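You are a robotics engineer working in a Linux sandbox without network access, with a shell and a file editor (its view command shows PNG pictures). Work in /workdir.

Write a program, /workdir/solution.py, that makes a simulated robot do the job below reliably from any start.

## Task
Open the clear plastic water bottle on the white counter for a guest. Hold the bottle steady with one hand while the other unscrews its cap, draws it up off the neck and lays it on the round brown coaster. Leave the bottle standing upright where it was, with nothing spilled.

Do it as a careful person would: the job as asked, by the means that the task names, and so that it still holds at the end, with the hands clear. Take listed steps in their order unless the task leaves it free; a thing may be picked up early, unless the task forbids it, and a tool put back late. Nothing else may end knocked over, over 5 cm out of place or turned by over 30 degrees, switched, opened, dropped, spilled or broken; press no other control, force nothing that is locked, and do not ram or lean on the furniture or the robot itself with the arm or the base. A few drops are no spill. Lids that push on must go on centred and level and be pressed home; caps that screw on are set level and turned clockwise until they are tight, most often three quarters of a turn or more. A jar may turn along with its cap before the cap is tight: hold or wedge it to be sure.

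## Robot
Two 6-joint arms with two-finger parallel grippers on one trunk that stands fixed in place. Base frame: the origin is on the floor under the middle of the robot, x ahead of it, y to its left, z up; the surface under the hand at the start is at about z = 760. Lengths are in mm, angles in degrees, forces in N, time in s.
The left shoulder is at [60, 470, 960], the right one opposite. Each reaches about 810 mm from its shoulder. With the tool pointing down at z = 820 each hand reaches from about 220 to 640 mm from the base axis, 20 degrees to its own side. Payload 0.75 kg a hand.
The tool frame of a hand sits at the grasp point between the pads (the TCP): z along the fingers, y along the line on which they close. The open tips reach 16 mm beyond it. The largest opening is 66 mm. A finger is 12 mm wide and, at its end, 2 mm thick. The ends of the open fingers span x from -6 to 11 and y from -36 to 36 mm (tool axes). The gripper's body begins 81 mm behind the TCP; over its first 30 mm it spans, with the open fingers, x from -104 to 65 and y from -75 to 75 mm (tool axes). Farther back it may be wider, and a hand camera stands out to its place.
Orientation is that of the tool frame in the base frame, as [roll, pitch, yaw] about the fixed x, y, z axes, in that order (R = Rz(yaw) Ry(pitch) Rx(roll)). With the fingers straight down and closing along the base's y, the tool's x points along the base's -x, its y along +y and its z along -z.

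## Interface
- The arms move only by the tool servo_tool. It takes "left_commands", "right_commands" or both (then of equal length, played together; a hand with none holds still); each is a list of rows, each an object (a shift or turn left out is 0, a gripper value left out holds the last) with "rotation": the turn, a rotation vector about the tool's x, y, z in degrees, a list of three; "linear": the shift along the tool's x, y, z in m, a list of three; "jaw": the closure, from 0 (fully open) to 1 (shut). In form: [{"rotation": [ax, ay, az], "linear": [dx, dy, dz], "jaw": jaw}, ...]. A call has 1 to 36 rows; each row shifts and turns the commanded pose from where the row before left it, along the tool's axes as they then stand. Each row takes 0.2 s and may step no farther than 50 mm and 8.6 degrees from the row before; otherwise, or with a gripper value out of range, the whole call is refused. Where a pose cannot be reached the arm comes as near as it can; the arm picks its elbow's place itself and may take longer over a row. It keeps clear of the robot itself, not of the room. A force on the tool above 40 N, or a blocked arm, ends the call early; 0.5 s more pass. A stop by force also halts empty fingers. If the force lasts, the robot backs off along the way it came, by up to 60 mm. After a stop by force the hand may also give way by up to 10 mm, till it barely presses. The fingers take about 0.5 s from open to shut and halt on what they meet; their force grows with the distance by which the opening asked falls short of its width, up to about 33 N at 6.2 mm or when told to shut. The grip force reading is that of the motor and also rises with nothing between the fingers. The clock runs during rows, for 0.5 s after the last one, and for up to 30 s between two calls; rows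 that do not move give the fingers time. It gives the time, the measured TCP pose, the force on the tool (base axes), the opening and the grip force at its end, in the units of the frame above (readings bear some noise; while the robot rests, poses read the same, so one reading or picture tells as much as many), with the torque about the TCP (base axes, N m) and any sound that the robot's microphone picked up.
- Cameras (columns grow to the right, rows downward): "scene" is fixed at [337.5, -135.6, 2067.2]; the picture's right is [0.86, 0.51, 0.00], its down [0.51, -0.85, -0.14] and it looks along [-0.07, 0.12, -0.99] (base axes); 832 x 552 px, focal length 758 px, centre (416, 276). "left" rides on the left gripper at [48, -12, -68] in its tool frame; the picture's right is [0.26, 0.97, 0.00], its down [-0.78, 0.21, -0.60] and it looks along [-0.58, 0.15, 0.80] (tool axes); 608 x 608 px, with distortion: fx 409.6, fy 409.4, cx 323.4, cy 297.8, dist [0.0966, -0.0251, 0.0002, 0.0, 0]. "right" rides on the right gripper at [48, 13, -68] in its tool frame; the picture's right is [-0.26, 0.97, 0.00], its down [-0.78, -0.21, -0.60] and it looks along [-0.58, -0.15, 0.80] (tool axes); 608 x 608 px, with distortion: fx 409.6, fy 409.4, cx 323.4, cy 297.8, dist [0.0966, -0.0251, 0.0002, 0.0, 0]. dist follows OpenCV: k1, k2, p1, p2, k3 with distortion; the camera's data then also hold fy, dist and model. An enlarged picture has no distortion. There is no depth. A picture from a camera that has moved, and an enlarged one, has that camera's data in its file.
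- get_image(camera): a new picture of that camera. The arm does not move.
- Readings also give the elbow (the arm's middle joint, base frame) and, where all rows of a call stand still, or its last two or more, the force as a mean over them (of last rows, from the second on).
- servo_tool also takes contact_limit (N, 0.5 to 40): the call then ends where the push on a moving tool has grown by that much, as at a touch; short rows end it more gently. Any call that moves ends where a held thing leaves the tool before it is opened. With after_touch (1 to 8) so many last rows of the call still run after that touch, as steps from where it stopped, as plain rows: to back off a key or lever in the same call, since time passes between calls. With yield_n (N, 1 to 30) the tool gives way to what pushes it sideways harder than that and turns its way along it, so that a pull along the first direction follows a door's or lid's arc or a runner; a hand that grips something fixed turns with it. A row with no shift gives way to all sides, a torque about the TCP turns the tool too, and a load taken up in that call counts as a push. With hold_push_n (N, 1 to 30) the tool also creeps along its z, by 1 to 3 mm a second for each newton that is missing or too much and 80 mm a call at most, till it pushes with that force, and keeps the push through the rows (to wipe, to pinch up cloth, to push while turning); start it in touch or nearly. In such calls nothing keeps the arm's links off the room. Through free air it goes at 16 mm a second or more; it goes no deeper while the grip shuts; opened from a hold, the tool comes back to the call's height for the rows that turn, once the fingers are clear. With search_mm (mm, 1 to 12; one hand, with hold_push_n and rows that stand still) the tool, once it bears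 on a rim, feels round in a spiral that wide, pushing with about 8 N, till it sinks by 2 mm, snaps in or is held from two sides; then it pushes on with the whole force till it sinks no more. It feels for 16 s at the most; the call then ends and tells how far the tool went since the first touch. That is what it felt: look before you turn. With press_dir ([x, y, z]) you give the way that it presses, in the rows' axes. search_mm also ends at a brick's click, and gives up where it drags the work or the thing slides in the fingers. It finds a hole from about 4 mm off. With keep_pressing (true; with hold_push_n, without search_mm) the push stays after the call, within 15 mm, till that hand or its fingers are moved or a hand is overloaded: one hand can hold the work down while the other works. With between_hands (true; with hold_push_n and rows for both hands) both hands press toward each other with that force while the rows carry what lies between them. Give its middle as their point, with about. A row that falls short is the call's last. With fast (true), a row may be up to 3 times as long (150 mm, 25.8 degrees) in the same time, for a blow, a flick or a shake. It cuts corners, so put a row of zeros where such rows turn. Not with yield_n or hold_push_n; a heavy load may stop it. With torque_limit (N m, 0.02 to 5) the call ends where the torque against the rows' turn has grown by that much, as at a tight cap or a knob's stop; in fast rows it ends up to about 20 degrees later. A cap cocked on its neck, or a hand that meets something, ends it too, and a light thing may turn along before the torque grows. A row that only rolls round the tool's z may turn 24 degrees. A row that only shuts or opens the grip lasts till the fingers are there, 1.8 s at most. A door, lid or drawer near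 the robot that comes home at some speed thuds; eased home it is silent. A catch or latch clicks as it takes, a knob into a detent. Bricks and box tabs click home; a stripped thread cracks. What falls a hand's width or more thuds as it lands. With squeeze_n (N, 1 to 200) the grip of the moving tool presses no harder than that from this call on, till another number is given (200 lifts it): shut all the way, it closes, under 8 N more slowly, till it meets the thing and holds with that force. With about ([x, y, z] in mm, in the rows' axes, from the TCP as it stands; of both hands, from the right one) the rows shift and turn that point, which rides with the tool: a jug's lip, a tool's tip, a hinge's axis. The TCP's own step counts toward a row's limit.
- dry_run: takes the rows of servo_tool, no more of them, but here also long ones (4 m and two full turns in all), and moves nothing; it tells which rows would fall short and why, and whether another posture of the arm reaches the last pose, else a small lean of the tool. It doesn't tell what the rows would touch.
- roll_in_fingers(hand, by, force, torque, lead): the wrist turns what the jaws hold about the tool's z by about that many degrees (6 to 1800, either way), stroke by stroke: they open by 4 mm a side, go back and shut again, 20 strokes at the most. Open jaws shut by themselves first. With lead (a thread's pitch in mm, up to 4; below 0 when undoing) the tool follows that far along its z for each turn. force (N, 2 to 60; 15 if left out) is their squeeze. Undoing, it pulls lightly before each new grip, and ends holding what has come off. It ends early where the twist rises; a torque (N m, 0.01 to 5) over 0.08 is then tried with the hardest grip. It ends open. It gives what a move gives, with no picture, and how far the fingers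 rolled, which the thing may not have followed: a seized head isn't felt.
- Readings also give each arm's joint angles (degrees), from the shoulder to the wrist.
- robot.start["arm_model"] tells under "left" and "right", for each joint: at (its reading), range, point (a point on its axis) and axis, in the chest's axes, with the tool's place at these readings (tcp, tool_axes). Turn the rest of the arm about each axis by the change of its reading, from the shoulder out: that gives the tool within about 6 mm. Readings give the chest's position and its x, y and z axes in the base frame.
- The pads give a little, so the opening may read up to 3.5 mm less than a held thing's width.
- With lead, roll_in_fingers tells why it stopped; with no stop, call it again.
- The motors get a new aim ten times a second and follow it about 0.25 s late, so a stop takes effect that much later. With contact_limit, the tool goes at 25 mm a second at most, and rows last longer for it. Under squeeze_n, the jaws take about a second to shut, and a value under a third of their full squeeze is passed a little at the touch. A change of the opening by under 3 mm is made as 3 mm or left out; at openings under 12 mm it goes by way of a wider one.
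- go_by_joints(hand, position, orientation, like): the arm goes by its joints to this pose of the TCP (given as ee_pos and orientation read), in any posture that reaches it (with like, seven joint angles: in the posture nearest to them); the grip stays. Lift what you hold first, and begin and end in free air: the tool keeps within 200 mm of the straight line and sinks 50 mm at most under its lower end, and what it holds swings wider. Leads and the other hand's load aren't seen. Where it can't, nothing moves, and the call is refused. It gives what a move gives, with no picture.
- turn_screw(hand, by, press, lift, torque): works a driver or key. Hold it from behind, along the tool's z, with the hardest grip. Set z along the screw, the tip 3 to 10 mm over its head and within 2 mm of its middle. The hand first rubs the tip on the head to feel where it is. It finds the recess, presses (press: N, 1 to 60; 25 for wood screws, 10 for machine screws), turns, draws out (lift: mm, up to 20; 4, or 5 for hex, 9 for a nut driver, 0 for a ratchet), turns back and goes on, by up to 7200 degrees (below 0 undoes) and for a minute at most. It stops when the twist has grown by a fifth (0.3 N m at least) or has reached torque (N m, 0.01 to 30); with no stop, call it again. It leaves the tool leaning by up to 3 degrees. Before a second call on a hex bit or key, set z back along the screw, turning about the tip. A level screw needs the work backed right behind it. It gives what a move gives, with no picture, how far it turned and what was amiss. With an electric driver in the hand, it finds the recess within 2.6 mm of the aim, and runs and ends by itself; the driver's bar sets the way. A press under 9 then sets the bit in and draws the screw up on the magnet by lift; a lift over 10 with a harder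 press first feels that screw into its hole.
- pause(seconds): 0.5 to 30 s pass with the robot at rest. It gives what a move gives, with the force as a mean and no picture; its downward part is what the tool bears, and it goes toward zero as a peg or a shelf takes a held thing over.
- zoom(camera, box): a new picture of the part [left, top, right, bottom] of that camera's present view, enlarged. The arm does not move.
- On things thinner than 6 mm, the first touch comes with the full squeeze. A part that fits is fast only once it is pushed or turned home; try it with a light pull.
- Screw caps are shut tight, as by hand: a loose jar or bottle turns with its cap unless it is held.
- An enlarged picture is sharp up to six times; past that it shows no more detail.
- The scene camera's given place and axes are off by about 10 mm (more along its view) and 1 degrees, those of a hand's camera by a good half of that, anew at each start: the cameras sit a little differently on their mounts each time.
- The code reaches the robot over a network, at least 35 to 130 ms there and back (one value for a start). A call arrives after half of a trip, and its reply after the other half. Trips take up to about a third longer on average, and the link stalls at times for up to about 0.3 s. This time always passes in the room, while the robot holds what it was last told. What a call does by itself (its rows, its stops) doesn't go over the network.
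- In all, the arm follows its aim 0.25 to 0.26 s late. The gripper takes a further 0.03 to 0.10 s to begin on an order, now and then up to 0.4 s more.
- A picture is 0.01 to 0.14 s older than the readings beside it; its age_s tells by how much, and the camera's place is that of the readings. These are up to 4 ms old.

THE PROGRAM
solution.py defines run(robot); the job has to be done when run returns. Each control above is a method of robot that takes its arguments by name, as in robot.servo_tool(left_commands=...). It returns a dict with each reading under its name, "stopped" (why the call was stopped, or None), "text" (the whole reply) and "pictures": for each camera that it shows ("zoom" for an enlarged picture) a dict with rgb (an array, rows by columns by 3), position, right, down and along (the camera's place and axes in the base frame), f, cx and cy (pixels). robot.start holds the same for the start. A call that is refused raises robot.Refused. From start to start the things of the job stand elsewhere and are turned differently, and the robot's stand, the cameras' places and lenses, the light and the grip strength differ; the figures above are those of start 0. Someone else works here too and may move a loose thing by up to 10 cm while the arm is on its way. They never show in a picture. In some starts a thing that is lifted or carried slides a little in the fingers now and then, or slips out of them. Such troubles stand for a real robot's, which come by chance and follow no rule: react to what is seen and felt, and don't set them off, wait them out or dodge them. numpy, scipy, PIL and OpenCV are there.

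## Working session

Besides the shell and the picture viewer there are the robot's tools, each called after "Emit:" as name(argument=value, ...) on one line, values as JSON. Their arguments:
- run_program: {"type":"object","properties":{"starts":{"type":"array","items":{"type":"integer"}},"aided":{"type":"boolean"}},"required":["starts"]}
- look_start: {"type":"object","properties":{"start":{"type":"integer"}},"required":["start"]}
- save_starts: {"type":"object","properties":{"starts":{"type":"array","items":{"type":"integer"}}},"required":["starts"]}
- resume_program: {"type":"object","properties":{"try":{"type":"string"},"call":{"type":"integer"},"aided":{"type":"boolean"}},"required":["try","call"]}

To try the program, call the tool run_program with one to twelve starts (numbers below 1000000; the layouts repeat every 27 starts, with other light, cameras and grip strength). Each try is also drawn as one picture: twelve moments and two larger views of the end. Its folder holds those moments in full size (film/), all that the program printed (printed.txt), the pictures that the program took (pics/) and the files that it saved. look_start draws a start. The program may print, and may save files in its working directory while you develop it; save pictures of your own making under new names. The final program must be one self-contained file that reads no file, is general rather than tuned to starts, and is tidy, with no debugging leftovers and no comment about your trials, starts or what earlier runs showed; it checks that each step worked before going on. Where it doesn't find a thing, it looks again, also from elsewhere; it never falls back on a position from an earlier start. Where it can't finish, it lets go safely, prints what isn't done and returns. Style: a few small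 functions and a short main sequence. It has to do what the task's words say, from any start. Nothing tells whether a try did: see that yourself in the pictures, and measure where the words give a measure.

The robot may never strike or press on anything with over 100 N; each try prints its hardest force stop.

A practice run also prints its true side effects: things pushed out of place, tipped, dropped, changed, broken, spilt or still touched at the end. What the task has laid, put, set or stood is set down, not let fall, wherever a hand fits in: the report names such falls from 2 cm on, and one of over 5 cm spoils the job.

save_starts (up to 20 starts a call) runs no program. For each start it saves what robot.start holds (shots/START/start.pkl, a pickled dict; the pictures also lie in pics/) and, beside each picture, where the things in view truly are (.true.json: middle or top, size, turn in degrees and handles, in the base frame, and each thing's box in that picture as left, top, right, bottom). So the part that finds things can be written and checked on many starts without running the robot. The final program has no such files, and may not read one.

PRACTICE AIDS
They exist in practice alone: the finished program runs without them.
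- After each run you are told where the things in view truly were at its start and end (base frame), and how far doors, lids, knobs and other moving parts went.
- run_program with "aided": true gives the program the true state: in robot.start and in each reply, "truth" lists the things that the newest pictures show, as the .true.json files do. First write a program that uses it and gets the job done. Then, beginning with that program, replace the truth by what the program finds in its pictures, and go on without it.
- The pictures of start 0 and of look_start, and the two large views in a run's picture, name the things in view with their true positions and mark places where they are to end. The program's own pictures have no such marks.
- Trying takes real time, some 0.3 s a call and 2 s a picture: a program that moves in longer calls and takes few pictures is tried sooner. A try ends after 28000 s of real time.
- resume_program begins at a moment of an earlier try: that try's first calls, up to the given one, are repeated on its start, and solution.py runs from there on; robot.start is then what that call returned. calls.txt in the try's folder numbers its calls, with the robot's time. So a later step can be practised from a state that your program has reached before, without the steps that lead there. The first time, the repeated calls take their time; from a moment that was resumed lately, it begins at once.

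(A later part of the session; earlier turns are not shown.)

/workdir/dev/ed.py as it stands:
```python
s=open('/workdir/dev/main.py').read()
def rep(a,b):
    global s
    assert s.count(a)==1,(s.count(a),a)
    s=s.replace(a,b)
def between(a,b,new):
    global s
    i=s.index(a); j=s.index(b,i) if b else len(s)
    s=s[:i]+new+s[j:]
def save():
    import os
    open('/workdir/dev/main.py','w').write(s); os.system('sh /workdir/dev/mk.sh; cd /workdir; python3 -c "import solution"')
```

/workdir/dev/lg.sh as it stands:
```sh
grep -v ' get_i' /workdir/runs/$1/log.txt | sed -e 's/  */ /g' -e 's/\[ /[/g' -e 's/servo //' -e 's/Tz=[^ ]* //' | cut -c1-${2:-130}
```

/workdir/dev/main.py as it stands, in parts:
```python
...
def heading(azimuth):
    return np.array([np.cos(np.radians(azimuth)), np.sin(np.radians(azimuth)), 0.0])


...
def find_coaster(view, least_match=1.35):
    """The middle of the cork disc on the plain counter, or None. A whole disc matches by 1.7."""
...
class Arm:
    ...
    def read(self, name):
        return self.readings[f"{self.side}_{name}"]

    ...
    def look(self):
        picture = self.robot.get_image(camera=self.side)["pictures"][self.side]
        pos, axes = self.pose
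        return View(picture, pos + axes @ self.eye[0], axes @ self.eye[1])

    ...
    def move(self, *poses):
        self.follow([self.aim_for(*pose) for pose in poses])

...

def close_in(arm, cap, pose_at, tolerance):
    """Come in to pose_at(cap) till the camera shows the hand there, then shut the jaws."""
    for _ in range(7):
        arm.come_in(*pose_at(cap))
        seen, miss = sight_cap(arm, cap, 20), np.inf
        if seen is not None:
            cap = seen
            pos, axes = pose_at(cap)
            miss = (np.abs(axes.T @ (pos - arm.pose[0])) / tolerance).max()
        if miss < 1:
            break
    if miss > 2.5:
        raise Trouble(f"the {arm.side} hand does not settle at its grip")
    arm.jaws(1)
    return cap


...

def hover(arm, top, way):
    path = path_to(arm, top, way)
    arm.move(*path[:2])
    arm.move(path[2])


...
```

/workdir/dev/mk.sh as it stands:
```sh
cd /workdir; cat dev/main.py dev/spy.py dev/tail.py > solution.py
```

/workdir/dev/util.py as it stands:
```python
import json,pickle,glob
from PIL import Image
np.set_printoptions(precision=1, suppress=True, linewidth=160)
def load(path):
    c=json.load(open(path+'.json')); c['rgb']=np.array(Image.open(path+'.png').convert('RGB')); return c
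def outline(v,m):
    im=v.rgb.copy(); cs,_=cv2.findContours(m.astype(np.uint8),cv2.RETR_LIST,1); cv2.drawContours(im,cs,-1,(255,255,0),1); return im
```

```bash
cd /workdir; grep TROUBLE runs/02[67]_*/log.txt; for r in 026_start1300 027_start1317; do grep '| l' runs/$r/log.txt | tail -1 | cut -c1-220; done; sh dev/lg.sh 026_start1306 190 | grep -v fit_cap | tail -95
```

```text
124 servo lx6 t=161 p=[ 528.6   56.4 1087.9] F=[ 3  0 -7] Tz=-0.33 j=[-81 -19] o=65.7 g=0.1 (r z1114.8 w65.7) | w [569  -1 866] y81 t0 | l [ 611 -145  772] y-30 t0 
85 servo lx6 t=122 p=[ 278.4  177.8 1087.9] F=[ 1  0 -9] Tz=-0.13 j=[-50 -37] o=66.1 g=0.0 (r z1026.6 w65.7) | w [303 125 866] y-131 t0 | l [342 -38 772] y88 t0 
 # find_coaster None
96 dry_r rx9 | w [417 -80 866] y8 t0 | l [289 -263 878] y-126 t3 every row is in reach
 # way_down (5.9, 30)
97 rx8 (l z922.6 w44.8) t=120 p=[270.7 -265.9 1030.3] F=[2 3 -9] j=[-26 65] o=30.4 g=33.1 | w [417 -80 866] y8 t0 | l [284 -273 1022] y-127 t5 
98 rx7 (l z922.6 w44.8) t=122 p=[275.9 -261.7 886.8] F=[-1 2 5] j=[-45 35] o=30.4 g=33.1 | w [417 -80 866] y8 t0 | l [290 -264 879] y-126 t2 
 # find_coaster None
 # find_coaster None
101 dry_r rx10 | w [417 -80 866] y8 t0 | l [290 -264 878] y-126 t2 every row is in reach
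 # way_down (57.8, 30)
102 rx16 (l z922.7 w44.8) t=126 p=[332.7 -247. 1035.5] F=[-10 -5 -6] j=[14 52] o=30.4 g=33.4 | w [417 -80 866] y8 t0 | l [335 -251 1017] y-74 t7 
103 rx7 (l z922.7 w44.8) t=128 p=[341. -240. 879.3] F=[1 1 7] j=[36 22] o=30.4 g=32.5 | w [417 -80 866] y8 t0 | l [337 -237 863] y-71 t5 
104 rx5 (l z922.7 w44.8) t=129 p=[376.1 -179.9 802.2] F=[-7 -6 6] j=[50 13] o=30.4 g=33.0 | w [417 -80 866] y8 t0 | l [370 -174 787] y-71 t6 
105 rx12 hold_push_n=2 (l z922.7 w44.8) t=132 p=[377.1 -178. 788.9] F=[-4 -4 6] j=[59 11] o=30.4 g=33.3 | w [417 -80 866] y8 t0 | l [371 -170 774] y-71 t5 
106 rx5 hold_push_n=2 (l z922.7 w44.8) t=134 p=[377.7 -177.7 783.1] F=[-5 -6 8] j=[64 11] o=30.4 g=32.7 | w [417 -80 866] y8 t0 | l [371 -169 768] y-71 t5 
107 rx5 hold_push_n=2 (l z922.6 w44.8) t=135 p=[378.1 -177.3 783. ] F=[-7 -7 9] j=[64 11] o=30.4 g=32.7 | w [417 -80 866] y8 t0 | l [371 -169 768] y-71 t5 
108 rx2 jaw=0.35 (l z922.6 w44.8) t=136 p=[378. -176.1 783.1] F=[-4 -3 8] j=[67 11] o=43.2 g=0.1 | w [417 -80 866] y8 t0 | l [372 -168 766] y-71 t0 
109 rx5 (l z922.7 w44.8) t=138 p=[373.6 -181.3 811.2] F=[-1 1 -8] j=[40 15] o=43.2 g=0.0 | w [417 -80 866] y8 t0 | l [372 -168 766] y-71 t0 
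110 rx2 jaw=0.00 (l z922.7 w44.8) t=139 p=[373.5 -181.1 811.6] F=[0 2 -9] j=[40 15] o=66.0 g=0.2 | w [417 -80 866] y8 t0 | l [372 -168 766] y-71 t0 
111 rx8 (l z922.7 w44.8) t=141 p=[359.9 -204.5 912.6] F=[10 9 -5] j=[22 30] o=66.0 g=0.0 | w [417 -80 866] y8 t0 | l [372 -168 766] y-71 t0 
112 rx8 (l z922.7 w44.8) t=143 p=[361.4 -207.4 1085.1] F=[3 0 -8] j=[12 64] o=66.0 g=0.1 | w [417 -80 866] y8 t0 | l [372 -168 766] y-71 t0 
113 go_by right t=145 p=[300.7 -186.9 1075. ] F=[-8 -10 -8] j=[0 94] o=66.0 g=0.0 | w [417 -80 866] y8 t0 | l [372 -168 766] y-71 t0 
114 lx2 jaw=0.00 t=146 p=[410.7 -80.7 922.3] F=[-2 2 4] j=[-18 -44] o=66.0 g=0.0 (r z1075.2 w66.0) | w [417 -80 866] y8 t0 | l [372 -168 766] y-71 t0 
115 lx8 t=148 p=[382.5 -18.7 939.3] F=[8 -12 -8] j=[-19 -48] o=66.0 g=0.0 (r z1075.4 w66.0) | w [417 -80 866] y8 t0 | l [372 -168 766] y-71 t0 
117 lx7 t=150 p=[385.7 -21.4 1086.7] F=[0 -2 -9] j=[-35 -26] o=66.0 g=0.1 (r z1075.5 w66.0) | w [417 -80 866] y8 t0 | l [372 -168 766] y-71 t0 
118 go_by left t=154 p=[286.2 59.2 1092.8] F=[-10 17 -11] j=[0 109] o=66.0 g=0.1 | w [417 -80 866] y8 t0 | l [372 -168 766] y-71 t0 
120 zoom scene | w [417 -80 866] y8 t0 | l [372 -168 766] y-71 t0 4.98 times; it has an f, cx and cy of its own
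 # find_cap None
 # fit_rim ([349.2 -277.8 758.6], 0.833)
 # find_coaster [348.9 -277.8 766. ]
 # find_cap [394.7 -150.3 776. ]
 # find_coaster None
 # find_cap [360.9 -134.3 776. ]
 # fit_rim ([300.6 -247.4 757.1], 0.917)
 # find_coaster [299.7 -245.6 766. ]
 # survey ([360.9 -134.3 776. ], [299.7 -245.6 766. ])
123 lx11 t=157 p=[281.4 327.1 1092.1] F=[10 -6 6] j=[0 96] o=66.0 g=0.0 (r z1075.6 w66.0) | w [417 -80 866] y8 t0 | l [372 -168 766] y-71 t0 
124 dry_r rx8 | w [417 -80 866] y8 t0 | l [372 -168 766] y-71 t0 right hand would fall short: row 7, 8 (row 7: the arm would meet the robot's body; short by 32.0 mm and 0.0 degrees; another 
125 dry_r rx8 | w [417 -80 866] y8 t0 | l [372 -168 766] y-71 t0 every row is in reach
 # way_down (33.1, 45)
126 rx11 (l z1091.6 w66.0) t=160 p=[271. -193.4 1036.7] F=[5 10 3] j=[-34 42] o=66.0 g=0.0 | w [417 -80 866] y8 t0 | l [372 -168 766] y-71 t0 
127 rx8 (l z1091.5 w66.0) t=162 p=[267.9 -193.1 855.8] F=[2 0 6] j=[-121 26] o=66.0 g=0.1 | w [417 -80 866] y8 t0 | l [372 -168 766] y-71 t0 
128 rx1 (l z1091.5 w66.0) t=163 p=[275.1 -193.2 841. ] F=[-6 -8 4] j=[-122 26] o=66.0 g=0.2 | w [417 -80 866] y8 t0 | l [372 -168 766] y-71 t0 
130 rx3 (l z1091.6 w66.0) t=164 p=[327.6 -203.4 791.8] F=[-5 -5 8] j=[-153 29] o=66.0 g=0.0 | w [417 -80 866] y8 t0 | l [372 -168 766] y-71 t0 
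132 rx6 (l z1091.7 w66.0) t=166 p=[363.5 -187.7 772.4] F=[-6 -6 8] j=[-158 29] o=66.0 g=0.1 | w [417 -80 866] y8 t0 | l [372 -168 766] y-71 t0 
134 rx6 (l z1091.8 w66.0) t=168 p=[365.2 -184.4 774.6] F=[-6 -6 8] j=[-158 28] o=66.0 g=0.0 | w [417 -80 866] y8 t0 | l [372 -168 766] y-71 t0 
136 rx2 jaw=1.00 (l z1091.9 w66.0) t=170 p=[366.5 -183.6 774.8] F=[-6 -4 6] j=[-158 28] o=30.4 g=33.0 | w [417 -80 866] y8 t0 | l [373 -168 767] y-71 t0 
137 rx5 (l z1091.9 w66.0) t=171 p=[368. -184.9 815.2] F=[5 6 -11] j=[-148 20] o=30.4 g=33.1 | w [417 -80 866] y8 t0 | l [376 -172 806] y-72 t1 
138 dry_r rx11 | w [417 -80 866] y8 t0 | l [376 -172 806] y-72 t1 right hand would fall short: row 10, 11 (row 10: the arm would meet the robot's body; short by 17.0 mm and 0.0 degrees; no c
139 dry_r rx11 | w [417 -80 866] y8 t0 | l [376 -172 806] y-72 t1 right hand would fall short: row 10, 11 (row 10: the arm would meet the robot's body; short by 17.0 mm and 0.0 degrees; no c
140 dry_r rx11 | w [417 -80 866] y8 t0 | l [376 -172 806] y-72 t1 right hand would fall short: row 10, 11 (row 10: the arm would meet the robot's body; short by 16.0 mm and 0.0 degrees; no c
141 dry_r rx11 | w [417 -80 866] y8 t0 | l [376 -172 806] y-72 t1 right hand would fall short: row 11 (row 11: the arm would meet the robot's body; short by 47.0 mm and 0.0 degrees; no clear
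142 dry_r rx11 | w [417 -80 866] y8 t0 | l [376 -172 806] y-72 t1 right hand would fall short: row 11 (row 11: the arm would meet the robot's body; short by 46.0 mm and 0.0 degrees; no clear
143 dry_r rx11 | w [417 -80 866] y8 t0 | l [376 -172 806] y-72 t1 right hand would fall short: row 10, 11 (row 10: the arm would meet the robot's body; short by 17.0 mm and 0.0 degrees; no c
144 dry_r rx10 | w [417 -80 866] y8 t0 | l [376 -172 806] y-72 t1 right hand would fall short: row 9, 10 (row 9: the arm would meet the robot's body; short by 17.0 mm and 0.0 degrees; no cle
145 dry_r rx11 | w [417 -80 866] y8 t0 | l [376 -172 806] y-72 t1 right hand would fall short: row 11 (row 11: the arm would meet the robot's body; short by 53.0 mm and 0.0 degrees; no clear
146 dry_r rx11 | w [417 -80 866] y8 t0 | l [376 -172 806] y-72 t1 right hand would fall short: row 11 (row 11: the arm would meet the robot's body; short by 53.0 mm and 0.0 degrees; no clear
147 dry_r rx11 | w [417 -80 866] y8 t0 | l [376 -172 806] y-72 t1 right hand would fall short: row 10, 11 (row 10: the arm can't take that pose from this posture; short by 22.0 mm and 0.0 de
148 dry_r rx11 | w [417 -80 866] y8 t0 | l [376 -172 806] y-72 t1 right hand would fall short: row 11 (row 11: the arm would meet the robot's body; short by 31.0 mm and 0.0 degrees; no clear
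149 dry_r rx11 | w [417 -80 866] y8 t0 | l [376 -172 806] y-72 t1 right hand would fall short: row 11 (row 11: the arm would meet the robot's body; short by 23.0 mm and 0.0 degrees; no clear
150 dry_r rx11 | w [417 -80 866] y8 t0 | l [376 -172 806] y-72 t1 right hand would fall short: row 11 (row 11: the arm would meet the robot's body; short by 52.0 mm and 0.0 degrees; no clear
151 dry_r rx11 | w [417 -80 866] y8 t0 | l [376 -172 806] y-72 t1 right hand would fall short: row 11 (row 11: the arm would meet the robot's body; short by 54.0 mm and 0.0 degrees; no clear
152 dry_r rx9 | w [417 -80 866] y8 t0 | l [376 -172 806] y-72 t1 right hand would fall short: row 9 (row 9: the arm would meet the robot's body; short by 33.0 mm and 0.0 degrees; no clear po
153 dry_r rx9 | w [417 -80 866] y8 t0 | l [376 -172 806] y-72 t1 right hand would fall short: row 9 (row 9: the arm would meet the robot's body; short by 27.0 mm and 0.0 degrees; no clear po
154 dry_r rx9 | w [417 -80 866] y8 t0 | l [376 -172 806] y-72 t1 right hand would fall short: row 9 (row 9: the arm can't take that pose from this posture; short by 19.0 mm and 0.0 degrees; 
155 dry_r rx9 | w [417 -80 866] y8 t0 | l [376 -172 806] y-72 t1 right hand would fall short: row 9 (row 9: the arm would meet the robot's body; short by 17.0 mm and 0.0 degrees; no clear po
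156 dry_r rx9 | w [417 -80 866] y8 t0 | l [376 -172 806] y-72 t1 every row is in reach
 # way_down (73.1, 20)
157 rx18 (l z1092.2 w66.0) t=176 p=[283. -306.2 1043.4] F=[2 3 -7] j=[17 73] o=30.4 g=32.4 | w [417 -80 866] y8 t0 | l [283 -319 1024] y-32 t32 
158 rx7 (l z1092.3 w66.0) t=178 p=[280. -309.6 900.4] F=[1 0 7] j=[23 41] o=30.4 g=32.7 | w [417 -80 866] y8 t0 | l [277 -319 883] y-29 t30 
 # fit_rim ([319.5 -269.9 773.3], 0.639)
 # find_coaster [319.5 -269.9 773.3]
160 dry_r rx2 | w [417 -80 866] y8 t0 | l [277 -319 882] y-29 t31 every row is in reach
161 rx4 (l z1092.4 w66.0) t=180 p=[313.8 -276.7 813.3] F=[-7 -6 5] j=[35 25] o=30.4 g=32.5 | w [417 -80 866] y8 t0 | l [308 -282 797] y-29 t31 
162 rx12 hold_push_n=2 (l z1092.4 w66.0) t=183 p=[316.7 -274.2 804.2] F=[-2 -2 6] j=[38 23] o=30.4 g=33.0 | w [417 -80 866] y8 t0 | l [310 -279 788] y-28 t31 
163 rx5 hold_push_n=2 (l z1092.5 w66.0) t=184 p=[317.1 -274.1 800.2] F=[-3 -2 7] j=[39 22] o=30.4 g=32.7 | w [417 -80 866] y8 t0 | l [310 -278 784] y-29 t31 
164 rx5 hold_push_n=2 (l z1092.5 w66.0) t=186 p=[317.6 -273.6 796.6] F=[-2 0 6] j=[41 21] o=30.4 g=33.3 | w [417 -80 866] y8 t0 | l [311 -277 781] y-28 t30 
165 rx5 hold_push_n=2 (l z1092.5 w66.0) t=187 p=[318.3 -273.1 794.9] F=[-2 -2 9] j=[42 21] o=30.4 g=33.1 | w [417 -80 866] y8 t0 | l [312 -276 779] y-28 t30 
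166 rx2 jaw=0.35 (l z1092.6 w66.0) t=188 p=[317.5 -273.4 793.1] F=[-1 0 6] j=[42 21] o=43.2 g=0.1 | w [417 -80 866] y8 t0 | l [313 -273 772] y-23 t0 
167 rx5 (l z1092.6 w66.0) t=190 p=[312.9 -277. 828.4] F=[0 1 -12] j=[29 29] o=43.2 g=0.1 | w [417 -80 866] y8 t0 | l [313 -273 772] y-23 t0 
168 lx2 jaw=0.00 t=191 p=[279.3 329.3 1092.6] F=[3 -2 1] j=[0 97] o=66.0 g=0.0 (r z828.8 w43.2) | w [417 -80 866] y8 t0 | l [313 -273 772] y-23 t0 
169 lx1 t=192 p=[279.3 329.3 1092.6] F=[3 -3 1] j=[0 97] o=66.0 g=0.1 (r z828.6 w43.2) | w [417 -80 866] y8 t0 | l [313 -273 772] y-23 t0 
170 go_by left t=194 p=[284.9 60. 1094.5] F=[-11 20 -14] j=[0 109] o=66.0 g=0.1 | w [417 -80 866] y8 t0 | l [313 -273 772] y-23 t0 
171 rx2 jaw=0.00 (l z1094.7 w66.0) t=195 p=[313.6 -277.5 829.2] F=[0 -1 -9] j=[28 29] o=66.0 g=0.1 | w [417 -80 866] y8 t0 | l [313 -273 772] y-23 t0 
172 rx8 (l z1094.8 w66.0) t=197 p=[308.6 -298.5 928.3] F=[1 2 -8] j=[19 50] o=66.0 g=0.1 | w [417 -80 866] y8 t0 | l [313 -273 772] y-23 t0 
173 rx7 (l z1094.7 w66.0) t=199 p=[313.2 -296.1 1091.4] F=[2 0 -8] j=[15 82] o=66.0 g=0.1 | w [417 -80 866] y8 t0 | l [313 -273 772] y-23 t0 
174 go_by right t=201 p=[300.7 -187.3 1075.6] F=[-8 -11 -9] j=[0 95] o=66.0 g=0.1 | w [417 -80 866] y8 t0 | l [313 -273 772] y-23 t0 
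176 zoom scene | w [417 -80 866] y8 t0 | l [313 -273 772] y-23 t0 4.97 times; it has an f, cx and cy of its own
 # find_cap [350.2 -269.8 776. ]
 # find_coaster None
 # find_cap None
 # find_coaster None
 # find_cap [301.8 -240.1 776. ]
 # fit_rim ([301.3 -247.4 756.5], 0.944)
 # find_coaster [300.3 -245.5 766. ]
 # survey ([301.8 -240.1 776. ], [300.3 -245.5 766. ])
```

```bash
cd /workdir; sh dev/lg.sh 026_start1306 190 | grep -v fit_cap | tail -150 | head -58; cat dev/callpic.py; grep -n get_i runs/026_start1306/log.txt | tail -18 | cut -c1-60
```

```text
30 lx5 t=29 p=[411.4 -76.8 921.3] F=[-9 12 5] j=[-18 -44] o=66.0 g=0.0 (r z1081.3 w66.0) | w [418 -76 866] y6 t0 | l [418 -76 970] y6 t0 
32 lx2 jaw=1.00 t=30 p=[412. -77.5 921.5] F=[-6 11 7] j=[-18 -44] o=45.6 g=33.0 (r z1081.5 w66.0) | w [418 -76 867] y7 t0 | l [418 -77 970] y7 t0 
 # plan_swing (30, [13.9 32.7 51.4 70.2 88.9])
33 rx7 (l z921.6 w45.6) t=32 p=[371.2 -77.3 1051.9] F=[-6 -12 -6] j=[-22 60] o=66.0 g=0.2 | w [418 -76 867] y7 t0 | l [418 -77 970] y7 t0 
 # plan_swing (30, [13.8 32.5 51.3 70. 88.8])
35 rx1 (l z921.6 w45.6) t=33 p=[363.7 -81.8 1018.4] F=[10 15 3] j=[-25 55] o=66.0 g=0.1 | w [418 -77 867] y7 t0 | l [418 -77 970] y7 t0 
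37 rx2 (l z921.6 w45.6) t=34 p=[388.3 -81.7 1016.1] F=[-9 -12 -3] j=[-25 52] o=66.0 g=0.0 | w [418 -77 867] y7 t0 | l [418 -77 970] y7 t0 
39 rx4 (l z921.4 w45.6) t=35 p=[395. -83.9 1003.3] F=[10 14 2] j=[-12 42] o=66.0 g=0.1 | w [418 -77 867] y7 t0 | l [418 -77 970] y7 t0 
41 rx4 (l z921.4 w45.6) t=37 p=[400.4 -87.9 1004.5] F=[8 11 -1] j=[9 39] o=66.0 g=0.1 | w [418 -77 867] y7 t0 | l [418 -77 970] y7 t0 
43 rx4 (l z921.4 w45.6) t=38 p=[403. -94.4 1016. ] F=[-12 -8 -5] j=[25 46] o=66.0 g=0.1 | w [418 -77 867] y7 t0 | l [418 -78 970] y7 t0 
45 rx4 (l z921.4 w45.6) t=40 p=[410.1 -95.4 1016.2] F=[-14 -8 -4] j=[33 58] o=66.0 g=0.1 | w [418 -77 867] y7 t0 | l [419 -78 970] y7 t0 
47 rx13 (l z921.5 w45.6) t=43 p=[393.9 -79.6 1007.8] F=[-7 -13 -4] j=[-23 50] o=66.0 g=0.1 | w [418 -77 867] y7 t0 | l [419 -78 970] y7 t0 
48 rx4 (l z921.5 w45.6) t=44 p=[407.1 -74.3 981.5] F=[-10 -12 0] j=[-25 48] o=66.0 g=0.0 | w [418 -77 867] y7 t0 | l [419 -78 970] y7 t0 
50 rx6 (l z921.6 w45.6) t=46 p=[409.5 -76.1 985.7] F=[-5 -7 1] j=[-25 48] o=66.0 g=0.1 | w [418 -77 867] y7 t1 | l [419 -78 970] y7 t1 
52 rx6 (l z921.6 w45.6) t=48 p=[410.6 -77.4 982. ] F=[-9 -11 -2] j=[-25 47] o=66.0 g=0.1 | w [418 -77 867] y7 t1 | l [419 -78 970] y7 t1 
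54 rx2 jaw=1.00 (l z921.6 w45.6) t=49 p=[411. -76.5 981.5] F=[-7 -7 2] j=[-25 47] o=30.4 g=33.2 | w [418 -77 867] y7 t1 | l [419 -78 970] y7 t1 
55 rx20 (l z922.0 w45.2) t=54 p=[420.5 -79. 991. ] F=[-16 -7 -5] j=[34 57] o=30.4 g=32.9 | w [417 -79 867] y7 t0 | l [418 -79 971] y84 t1 
56 rx2 jaw=0.00 (l z922.0 w45.2) t=56 p=[422.8 -80. 992.3] F=[-12 -9 -3] j=[34 57] o=66.0 g=0.0 | w [417 -79 867] y7 t0 | l [418 -79 971] y84 t0 
57 rx3 (l z922.0 w45.2) t=57 p=[423.8 -93.1 993.4] F=[4 4 -7] j=[34 60] o=66.0 g=0.0 | w [417 -79 867] y7 t0 | l [418 -79 971] y84 t0 
58 rx13 (l z922.0 w45.2) t=60 p=[394.9 -86.4 1027.7] F=[-8 -13 -5] j=[-25 54] o=66.0 g=0.0 | w [417 -79 867] y7 t0 | l [417 -79 971] y84 t0 
59 rx6 (l z922.0 w45.2) t=62 p=[408.9 -76. 984.6] F=[-6 -7 1] j=[-25 49] o=66.0 g=0.1 | w [417 -79 867] y7 t0 | l [417 -79 971] y84 t0 
61 rx2 jaw=1.00 (l z922.1 w45.2) t=63 p=[411.2 -76.1 984.3] F=[-4 -3 3] j=[-24 48] o=30.4 g=32.6 | w [418 -79 867] y8 t0 | l [418 -78 971] y85 t0 
62 rx20 (l z922.3 w45.2) t=68 p=[419.2 -78.8 993.8] F=[-13 -7 -5] j=[33 57] o=30.4 g=32.8 | w [417 -80 867] y8 t0 | l [417 -79 972] y162 t0 
63 rx2 jaw=0.00 (l z922.3 w45.2) t=69 p=[421.3 -79.8 994.4] F=[-9 -6 -1] j=[34 57] o=66.0 g=0.0 | w [417 -80 867] y8 t0 | l [417 -79 972] y162 t0 
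64 rx3 (l z922.3 w45.2) t=70 p=[421.5 -93.2 995.2] F=[1 2 -8] j=[33 60] o=66.0 g=0.1 | w [417 -80 867] y8 t0 | l [417 -79 972] y162 t0 
65 rx13 (l z922.3 w45.2) t=73 p=[392.3 -87.5 1027.6] F=[-8 -14 -4] j=[-25 54] o=66.0 g=0.0 | w [417 -80 867] y8 t0 | l [417 -79 972] y162 t0 
66 rx6 (l z922.3 w45.2) t=75 p=[406.3 -75.9 984.4] F=[-6 -7 2] j=[-25 48] o=66.0 g=0.0 | w [417 -80 867] y8 t0 | l [417 -80 972] y162 t0 
68 rx6 (l z922.3 w45.2) t=77 p=[409.5 -78.7 984.7] F=[-5 -6 2] j=[-24 47] o=66.0 g=0.0 | w [417 -80 867] y8 t0 | l [417 -80 972] y162 t0 
70 rx2 jaw=1.00 (l z922.3 w45.2) t=78 p=[409.8 -77.8 983.5] F=[-10 -13 0] j=[-24 47] o=30.4 g=33.2 | w [417 -80 867] y8 t0 | l [417 -80 972] y163 t0 
71 rx20 (l z922.5 w45.2) t=83 p=[418.5 -80.3 992.9] F=[-14 -6 -1] j=[34 57] o=30.4 g=32.8 | w [416 -81 867] y8 t0 | l [416 -81 973] y-120 t0 
72 rx2 jaw=0.00 (l z922.5 w45.2) t=84 p=[420.2 -81.5 993.4] F=[-13 -9 -4] j=[34 57] o=66.0 g=0.1 | w [416 -80 867] y8 t0 | l [416 -81 973] y-120 t0 
73 rx3 (l z922.5 w45.2) t=85 p=[422. -95.8 995.2] F=[2 3 -6] j=[33 60] o=66.0 g=0.0 | w [416 -80 867] y8 t0 | l [416 -81 973] y-120 t0 
74 rx13 (l z922.5 w45.2) t=88 p=[392. -86. 1028.1] F=[-8 -14 -6] j=[-25 54] o=66.0 g=0.1 | w [416 -80 867] y8 t0 | l [416 -80 973] y-120 t0 
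75 rx6 (l z922.5 w45.2) t=90 p=[407.2 -78. 984.4] F=[-7 -8 1] j=[-25 48] o=66.0 g=0.1 | w [416 -80 867] y8 t0 | l [416 -80 973] y-120 t0 
77 rx2 jaw=1.00 (l z922.4 w44.8) t=91 p=[408.6 -78.2 984.2] F=[-5 -7 2] j=[-25 48] o=30.4 g=32.6 | w [416 -80 867] y8 t0 | l [417 -80 973] y-119 t0 
78 rx20 (l z922.6 w44.8) t=96 p=[418. -81.4 994.8] F=[-13 -8 -4] j=[34 56] o=30.4 g=32.5 | w [416 -81 867] y8 t0 | l [415 -81 974] y-42 t0 
79 rx15 hold_push_n=2 (l z922.6 w44.8) t=100 p=[417.9 -83.5 1009.7] F=[-4 -2 -8] j=[32 61] o=30.4 g=33.2 | w [416 -80 867] y8 t0 | l [416 -84 989] y-42 t2 
80 rx15 hold_push_n=2 (l z922.6 w44.8) t=103 p=[417.7 -86. 1031.8] F=[0 2 -9] j=[31 65] o=30.4 g=33.1 | w [416 -80 867] y8 t0 | l [416 -87 1011] y-42 t2 
81 dry_r rx9 | w [416 -80 867] y8 t0 | l [416 -87 1011] y-42 t2 every row is in reach
 # way_down (5.9, 30)
82 rx15 (l z922.6 w44.8) t=107 p=[272.4 -262.2 1057.2] F=[8 10 4] j=[-28 69] o=30.4 g=33.0 | w [416 -80 866] y8 t0 | l [286 -269 1049] y-127 t5 
83 rx8 (l z922.6 w44.8) t=109 p=[273.8 -263.2 884.1] F=[-1 2 6] j=[-46 35] o=30.4 g=33.4 | w [416 -80 866] y8 t0 | l [288 -266 876] y-126 t3 
 # find_coaster None
 # find_coaster None
86 dry_r rx9 | w [416 -80 866] y8 t0 | l [288 -266 875] y-126 t3 every row is in reach
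 # way_down (5.9, 30)
87 rx8 (l z922.6 w44.8) t=111 p=[270.8 -265.7 1029.9] F=[0 0 -9] j=[-26 65] o=30.4 g=33.0 | w [416 -80 866] y8 t0 | l [283 -272 1021] y-127 t5 
88 rx7 (l z922.6 w44.8) t=113 p=[275.7 -260.8 885.1] F=[-1 2 7] j=[-45 35] o=30.4 g=32.9 | w [416 -80 866] y8 t0 | l [289 -263 877] y-126 t2 
 # find_coaster None
 # find_coaster None
91 dry_r rx9 | w [416 -80 866] y8 t0 | l [289 -263 877] y-126 t2 every row is in reach
 # way_down (5.9, 30)
92 rx8 (l z922.6 w44.8) t=116 p=[269.6 -266.6 1032.3] F=[1 2 -8] j=[-26 65] o=30.4 g=33.1 | w [416 -80 866] y8 t0 | l [282 -273 1024] y-127 t5 
93 rx7 (l z922.6 w44.8) t=117 p=[275.7 -260.1 886.7] F=[-1 2 8] j=[-46 35] o=30.4 g=32.7 | w [417 -80 866] y8 t0 | l [289 -263 879] y-126 t2 
 # find_coaster None
 # find_coaster None
96 dry_r rx9 | w [417 -80 866] y8 t0 | l [289 -263 878] y-126 t3 every row is in reach
 # way_down (5.9, 30)
import re,glob,cv2,sys,numpy as np
ims=[]
for a in sys.argv[1:]:
    run,c=a.split(':'); run='/workdir/runs/'+run
    L=open(run+'/log.txt').read().split('\n')
    pics=[p for p in sorted(glob.glob(run+'/pics/*.png')) if '/000_' not in p]
    calls=[l.split()[0] for l in L if re.match(r'\d+ (get_i|zoom)',l)]
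    if c=='h':
        i=max(i for i,l in enumerate(L) if re.match(r'\d+ get_i left',l)); c=L[i].split()[0]
    p=dict(zip(calls,pics))[c]; print(p); ims.append(cv2.resize(cv2.imread(p),(500,500)))
cv2.imwrite('/tmp/a.png',np.hstack(ims))
170:89 get_i right | w [416 -80 866] y8 t0 | l [ 289 -263  8
172:90 get_i scene | w [416 -80 866] y8 t0 | l [ 289 -263  8
178:94 get_i right | w [417 -80 866] y8 t0 | l [ 289 -263  8
180:95 get_i scene | w [417 -80 866] y8 t0 | l [ 289 -263  8
186:99 get_i right | w [417 -80 866] y8 t0 | l [ 290 -264  8
188:100 get_i scene | w [417 -80 866] y8 t0 | l [ 290 -264  
206:116 get_i left | w [417 -80 866] y8 t0 | l [ 372 -168  7
209:119 get_i scene | w [417 -80 866] y8 t0 | l [ 372 -168  
216:121 get_i left | w [417 -80 866] y8 t0 | l [ 372 -168  7
223:122 get_i right | w [417 -80 866] y8 t0 | l [ 372 -168  
239:129 get_i right | w [417 -80 866] y8 t0 | l [ 372 -168  
243:131 get_i right | w [417 -80 866] y8 t0 | l [ 372 -168  
247:133 get_i right | w [417 -80 866] y8 t0 | l [ 372 -168  
251:135 get_i right | w [417 -80 866] y8 t0 | l [ 372 -168  
278:159 get_i right | w [417 -80 866] y8 t0 | l [ 277 -319  
296:175 get_i scene | w [417 -80 866] y8 t0 | l [ 313 -273  
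302:177 get_i left | w [417 -80 866] y8 t0 | l [ 313 -273  7
307:178 get_i right | w [417 -80 866] y8 t0 | l [ 313 -273  
```

```bash
cd /workdir; python3 dev/callpic.py 026_start1306:89 026_start1306:90 026_start1306:159; cat dev/replay.py
```

```text
/workdir/runs/026_start1306/pics/107_right.png
/workdir/runs/026_start1306/pics/108_scene.png
/workdir/runs/026_start1306/pics/183_right.png
exec(open('/workdir/dev/main.py').read()); exec(open('/workdir/dev/util.py').read())
def eye_of(run,side):
    s=int(run.split('start')[1]); st=pickle.load(open(f'/workdir/shots/{s%27}/start.pkl','rb'))
    pic=load(f'/workdir/runs/{run}/pics/000_{side}')
    nom=np.array([48,-12.5 if side=='left' else 12.5,-68.])
    st0=st['pictures'][side]; pos=np.array(st[side+'_ee_pos']); R=Rotation.from_euler('xyz',st[side+'_orientation'],degrees=True).as_matrix()
    v0=View(st0); p0,A0=R.T@(v0.place-pos),R.T@v0.axes
    shift,twist=fit_fingers(View(pic,p0,A0))
    return (p0,A0),(twist.T@(p0-shift),twist.T@A0)
_e={}
def rview(run,name):
    side=name.split('_')[1]; pic=load(f'/workdir/runs/{run}/pics/{name}'); v=View(pic)
    if side not in('left','right'): return v,None
    if (run,side) not in _e: _e[run,side]=eye_of(run,side)
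    (p0,A0),(p1,A1)=_e[run,side]
    R=v.axes@np.linalg.inv(A0); pos=v.place-R@p0
    return View(pic,pos+R@p1,R@A1),(pos,R)
```

View /tmp/a.png

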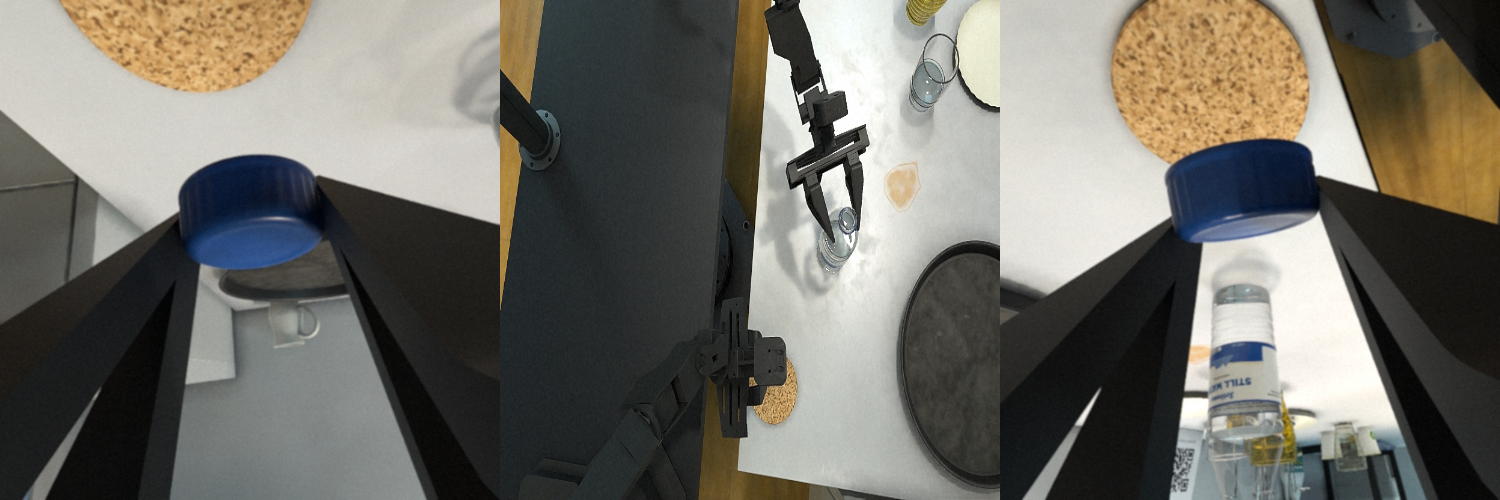

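```bash
cd /workdir; cat > /tmp/p.py <<'EOF'
exec(open('/workdir/dev/ed.py').read())
rep('''def close_in(arm, cap, pose_at, tolerance):''','''def sight_coaster(arm, azimuth):
    """The coaster's middle as this hand's camera shows it past the cap, from here or from farther back, or None."""
    seen = find_coaster(arm.look(), 0.9)
    if seen is None:
        pos, axes = arm.pose
        arm.move((pos - 50 * heading(azimuth), axes))
        seen = find_coaster(arm.look(), 0.9)
    return seen


def close_in(arm, cap, pose_at, tolerance):''')
rep('''        hover(arm, top, way)
        seen = find_coaster(arm.look(), 0.9)
''','''        hover(arm, top, way)
        seen = sight_coaster(arm, way[0])
''')
save()
EOF
python3 /tmp/p.py
```

```text
(no output)
```

Emit:
run_program(starts=[1306,1320,1321,1322,1323,1324,1325,1326,1327,1328,1329,1330], aided=true)

```text
start 1306: the program ran to its end; ended at 146 s after 125 calls; force stops 0; side effects: none; picture: runs/028_start1306/film.png
truly, at the start (base frame, mm): water bottle middle [418.0, -76.0, 866.0], turned 6.0 degrees; coaster middle [312.0, -281.0, 763.0], turned 86.0 degrees; lid middle [418.0, -76.0, 970.0], turned 6.0 degrees; used clear glass middle [600.0, 180.0, 819.0], turned 0.0 degrees
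truly, at the end (base frame, mm): water bottle middle [414.0, -80.0, 866.0], turned 7.0 degrees; coaster middle [311.0, -282.0, 763.0], turned 87.0 degrees; lid middle [300.0, -270.0, 772.0], turned -162.0 degrees; used clear glass middle [600.0, 180.0, 819.0], turned 0.0 degrees
truly, parts that move: top right drawer unit drawer slides from 0 (shut) to 455 (open) mm: 0 at the start, 0 to 0 on the way, 0 at the end; second right drawer unit drawer slides from 0 (shut) to 455 (open) mm: 0 at the start, 0 to 0 on the way, 0 at the end
The bottle is open and its cap lies on the coaster.

start 1320: the program ran to its end; ended at 127 s after 88 calls; force stops 0; side effects: none; picture: runs/028_start1320/film.png
truly, at the start (base frame, mm): water bottle middle [470.0, -34.0, 866.0], turned 129.0 degrees; coaster middle [408.0, -356.0, 763.0], turned 54.0 degrees; lid middle [470.0, -34.0, 970.0], turned 129.0 degrees; used clear glass middle [600.0, 130.0, 819.0], turned 0.0 degrees
truly, at the end (base frame, mm): water bottle middle [470.0, -37.0, 866.0], turned 130.0 degrees; coaster middle [404.0, -361.0, 763.0], turned 55.0 degrees; lid middle [408.0, -358.0, 772.0], turned -23.0 degrees; used clear glass middle [600.0, 130.0, 819.0], turned 0.0 degrees
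truly, parts that move: top right drawer unit drawer slides from 0 (shut) to 455 (open) mm: 0 at the start, 0 to 0 on the way, 0 at the end
The bottle is open and its cap lies on the coaster.

start 1321: the program ran to its end; ended at 140 s after 98 calls; force stops 0; side effects: none; picture: runs/028_start1321/film.png
truly, at the start (base frame, mm): water bottle middle [393.0, -6.0, 866.0], turned 107.0 degrees; coaster middle [521.0, -174.0, 763.0], turned 110.0 degrees; lid middle [393.0, -6.0, 970.0], turned 107.0 degrees
truly, at the end (base frame, mm): water bottle middle [392.0, -13.0, 866.0], turned 106.0 degrees; coaster middle [518.0, -176.0, 763.0], turned 110.0 degrees; lid middle [515.0, -178.0, 772.0], turned -27.0 degrees
truly, parts that move: top right drawer unit drawer slides from 0 (shut) to 455 (open) mm: 0 at the start, 0 to 0 on the way, 0 at the end; second right drawer unit drawer slides from 0 (shut) to 455 (open) mm: 0 at the start, 0 to 0 on the way, 0 at the end; third right drawer unit drawer slides from 0 (shut) to 455 (open) mm: 0 at the start, 0 to 0 on the way, 0 at the end
The bottle is open and its cap lies on the coaster.

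start 1322: the program ran to its end; ended at 127 s after 96 calls; force stops 0; side effects: none; picture: runs/028_start1322/film.png
truly, at the start (base frame, mm): water bottle middle [437.0, -42.0, 866.0], turned -118.0 degrees; coaster middle [342.0, -220.0, 763.0], turned -107.0 degrees; lid middle [437.0, -42.0, 970.0], turned -118.0 degrees; used clear glass middle [600.0, 180.0, 819.0], turned 0.0 degrees
truly, at the end (base frame, mm): water bottle middle [434.0, -47.0, 866.0], turned -119.0 degrees; coaster middle [345.0, -228.0, 763.0], turned -107.0 degrees; lid middle [330.0, -234.0, 772.0], turned 134.0 degrees
truly, parts that move: top right drawer unit drawer slides from 0 (shut) to 455 (open) mm: 0 at the start, 0 to 0 on the way, 0 at the end; second right drawer unit drawer slides from 0 (shut) to 455 (open) mm: 0 at the start, 0 to 0 on the way, 0 at the end
The bottle is open and its cap lies on the coaster.

start 1323: the program ran to its end; ended at 132 s after 92 calls; force stops 0; side effects: none; picture: runs/028_start1323/film.png
truly, at the start (base frame, mm): water bottle middle [331.0, 37.0, 866.0], turned 2.0 degrees; coaster middle [374.0, -167.0, 763.0], turned 149.0 degrees; lid middle [331.0, 37.0, 970.0], turned 2.0 degrees; used clear glass middle [550.0, 230.0, 819.0], turned 0.0 degrees; amber glass middle [540.0, 370.0, 821.0], turned 20.0 degrees
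truly, at the end (base frame, mm): water bottle middle [328.0, 33.0, 866.0], turned 2.0 degrees; coaster middle [369.0, -162.0, 763.0], turned 149.0 degrees; lid middle [368.0, -168.0, 772.0], turned -117.0 degrees; used clear glass middle [550.0, 230.0, 819.0], turned 0.0 degrees; amber glass middle [540.0, 370.0, 821.0], turned 20.0 degrees
truly, parts that move: top right drawer unit drawer slides from 0 (shut) to 455 (open) mm: 0 at the start, 0 to 0 on the way, 0 at the end; second right drawer unit drawer slides from 0 (shut) to 455 (open) mm: 0 at the start, 0 to 0 on the way, 0 at the end; third right drawer unit drawer slides from 0 (shut) to 455 (open) mm: 0 at the start, 0 to 0 on the way, 0 at the end
The bottle is open and its cap lies on the coaster.

start 1324: the program ran to its end; ended at 127 s after 95 calls; force stops 0; side effects: none; picture: runs/028_start1324/film.png
truly, at the start (base frame, mm): water bottle middle [466.0, -2.0, 866.0], turned -23.0 degrees; coaster middle [345.0, -54.0, 763.0], turned -79.0 degrees; lid middle [466.0, -2.0, 970.0], turned -23.0 degrees; used clear glass middle [600.0, 230.0, 819.0], turned 0.0 degrees
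truly, at the end (base frame, mm): water bottle middle [461.0, -8.0, 866.0], turned -21.0 degrees; coaster middle [342.0, -50.0, 763.0], turned -79.0 degrees; lid middle [337.0, -54.0, 772.0], turned -140.0 degrees; used clear glass middle [600.0, 230.0, 819.0], turned 0.0 degrees
truly, parts that move: top right drawer unit drawer slides from 0 (shut) to 455 (open) mm: 0 at the start, 0 to 0 on the way, 0 at the end
The bottle is open and its cap lies on the coaster.

start 1325: the program ran to its end; ended at 164 s after 116 calls; force stops 0; side effects: none; picture: runs/028_start1325/film.png
truly, at the start (base frame, mm): water bottle middle [372.0, 156.0, 866.0], turned -178.0 degrees; coaster middle [420.0, -250.0, 763.0], turned 165.0 degrees; lid middle [372.0, 156.0, 970.0], turned -178.0 degrees
truly, at the end (base frame, mm): water bottle middle [372.0, 152.0, 866.0], turned -177.0 degrees; coaster middle [421.0, -250.0, 763.0], turned 165.0 degrees; lid middle [412.0, -259.0, 772.0], turned 29.0 degrees
truly, parts that move: top right drawer unit drawer slides from 0 (shut) to 455 (open) mm: 0 at the start, 0 to 0 on the way, 0 at the end; second right drawer unit drawer slides from 0 (shut) to 455 (open) mm: 0 at the start, 0 to 0 on the way, 0 at the end
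The bottle is open and its cap lies on the coaster.

start 1326: the program ran to its end; ended at 129 s after 88 calls; force stops 0; side effects: none; picture: runs/028_start1326/film.png
truly, at the start (base frame, mm): water bottle middle [357.0, -34.0, 866.0], turned 4.0 degrees; coaster middle [440.0, -337.0, 763.0], turned -144.0 degrees; lid middle [357.0, -34.0, 970.0], turned 4.0 degrees; used clear glass middle [600.0, 130.0, 819.0], turned 0.0 degrees; amber glass middle [590.0, 270.0, 821.0], turned 20.0 degrees
truly, at the end (base frame, mm): water bottle middle [356.0, -41.0, 866.0], turned 4.0 degrees; coaster middle [437.0, -343.0, 763.0], turned -144.0 degrees; lid middle [439.0, -343.0, 772.0], turned -146.0 degrees; used clear glass middle [600.0, 130.0, 819.0], turned 0.0 degrees; amber glass middle [590.0, 270.0, 821.0], turned 20.0 degrees
The bottle is open and its cap lies on the coaster.

start 1327: the program ran to its end; ended at 145 s after 119 calls; force stops 0; side effects: none; picture: runs/028_start1327/film.png
truly, at the start (base frame, mm): water bottle middle [573.0, 3.0, 866.0], turned 75.0 degrees; coaster middle [627.0, -141.0, 763.0], turned -96.0 degrees; lid middle [573.0, 3.0, 970.0], turned 75.0 degrees
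truly, at the end (base frame, mm): water bottle middle [566.0, -5.0, 866.0], turned 75.0 degrees; coaster middle [621.0, -141.0, 763.0], turned -96.0 degrees; lid middle [618.0, -147.0, 772.0], turned -14.0 degrees
truly, parts that move: top right drawer unit drawer slides from 0 (shut) to 455 (open) mm: 0 at the start, 0 to 0 on the way, 0 at the end
The bottle is open and its cap lies on the coaster.

start 1328: the program ran to its end; ended at 140 s after 104 calls; force stops 0; side effects: none; picture: runs/028_start1328/film.png
truly, at the start (base frame, mm): water bottle middle [438.0, -63.0, 866.0], turned 150.0 degrees; coaster middle [388.0, -186.0, 763.0], turned -63.0 degrees; lid middle [438.0, -63.0, 970.0], turned 150.0 degrees; used clear glass middle [600.0, 130.0, 819.0], turned 0.0 degrees
truly, at the end (base frame, mm): water bottle middle [436.0, -67.0, 866.0], turned 152.0 degrees; coaster middle [385.0, -182.0, 763.0], turned -63.0 degrees; lid middle [381.0, -185.0, 772.0], turned 32.0 degrees; used clear glass middle [600.0, 130.0, 819.0], turned 0.0 degrees
truly, parts that move: top right drawer unit drawer slides from 0 (shut) to 455 (open) mm: 0 at the start, 0 to 0 on the way, 0 at the end
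The bottle is open and its cap lies on the coaster.

start 1329: the program ran to its end; ended at 134 s after 93 calls; force stops 0; side effects: none; picture: runs/028_start1329/film.png
truly, at the start (base frame, mm): water bottle middle [302.0, -38.0, 866.0], turned -34.0 degrees; coaster middle [434.0, -160.0, 763.0], turned 51.0 degrees; lid middle [302.0, -38.0, 970.0], turned -35.0 degrees; used clear glass middle [600.0, 180.0, 819.0], turned 0.0 degrees
truly, at the end (base frame, mm): water bottle middle [299.0, -43.0, 866.0], turned -33.0 degrees; coaster middle [432.0, -162.0, 763.0], turned 51.0 degrees; lid middle [434.0, -159.0, 772.0], turned -162.0 degrees; used clear glass middle [600.0, 180.0, 819.0], turned 0.0 degrees
truly, parts that move: top right drawer unit drawer slides from 0 (shut) to 455 (open) mm: 0 at the start, 0 to 0 on the way, 0 at the end
The bottle is open and its cap lies on the coaster.

start 1330: the program ran to its end; ended at 129 s after 88 calls; force stops 0; side effects: none; picture: runs/028_start1330/film.png
truly, at the start (base frame, mm): water bottle middle [406.0, -85.0, 866.0], turned 174.0 degrees; coaster middle [486.0, -207.0, 763.0], turned -180.0 degrees; lid middle [406.0, -85.0, 970.0], turned 174.0 degrees; used clear glass middle [600.0, 180.0, 819.0], turned 0.0 degrees
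truly, at the end (base frame, mm): water bottle middle [403.0, -89.0, 866.0], turned 175.0 degrees; coaster middle [485.0, -214.0, 763.0], turned -180.0 degrees; lid middle [480.0, -216.0, 772.0], turned 62.0 degrees; used clear glass middle [600.0, 180.0, 819.0], turned 0.0 degrees
The bottle is open and its cap lies on the coaster.
```

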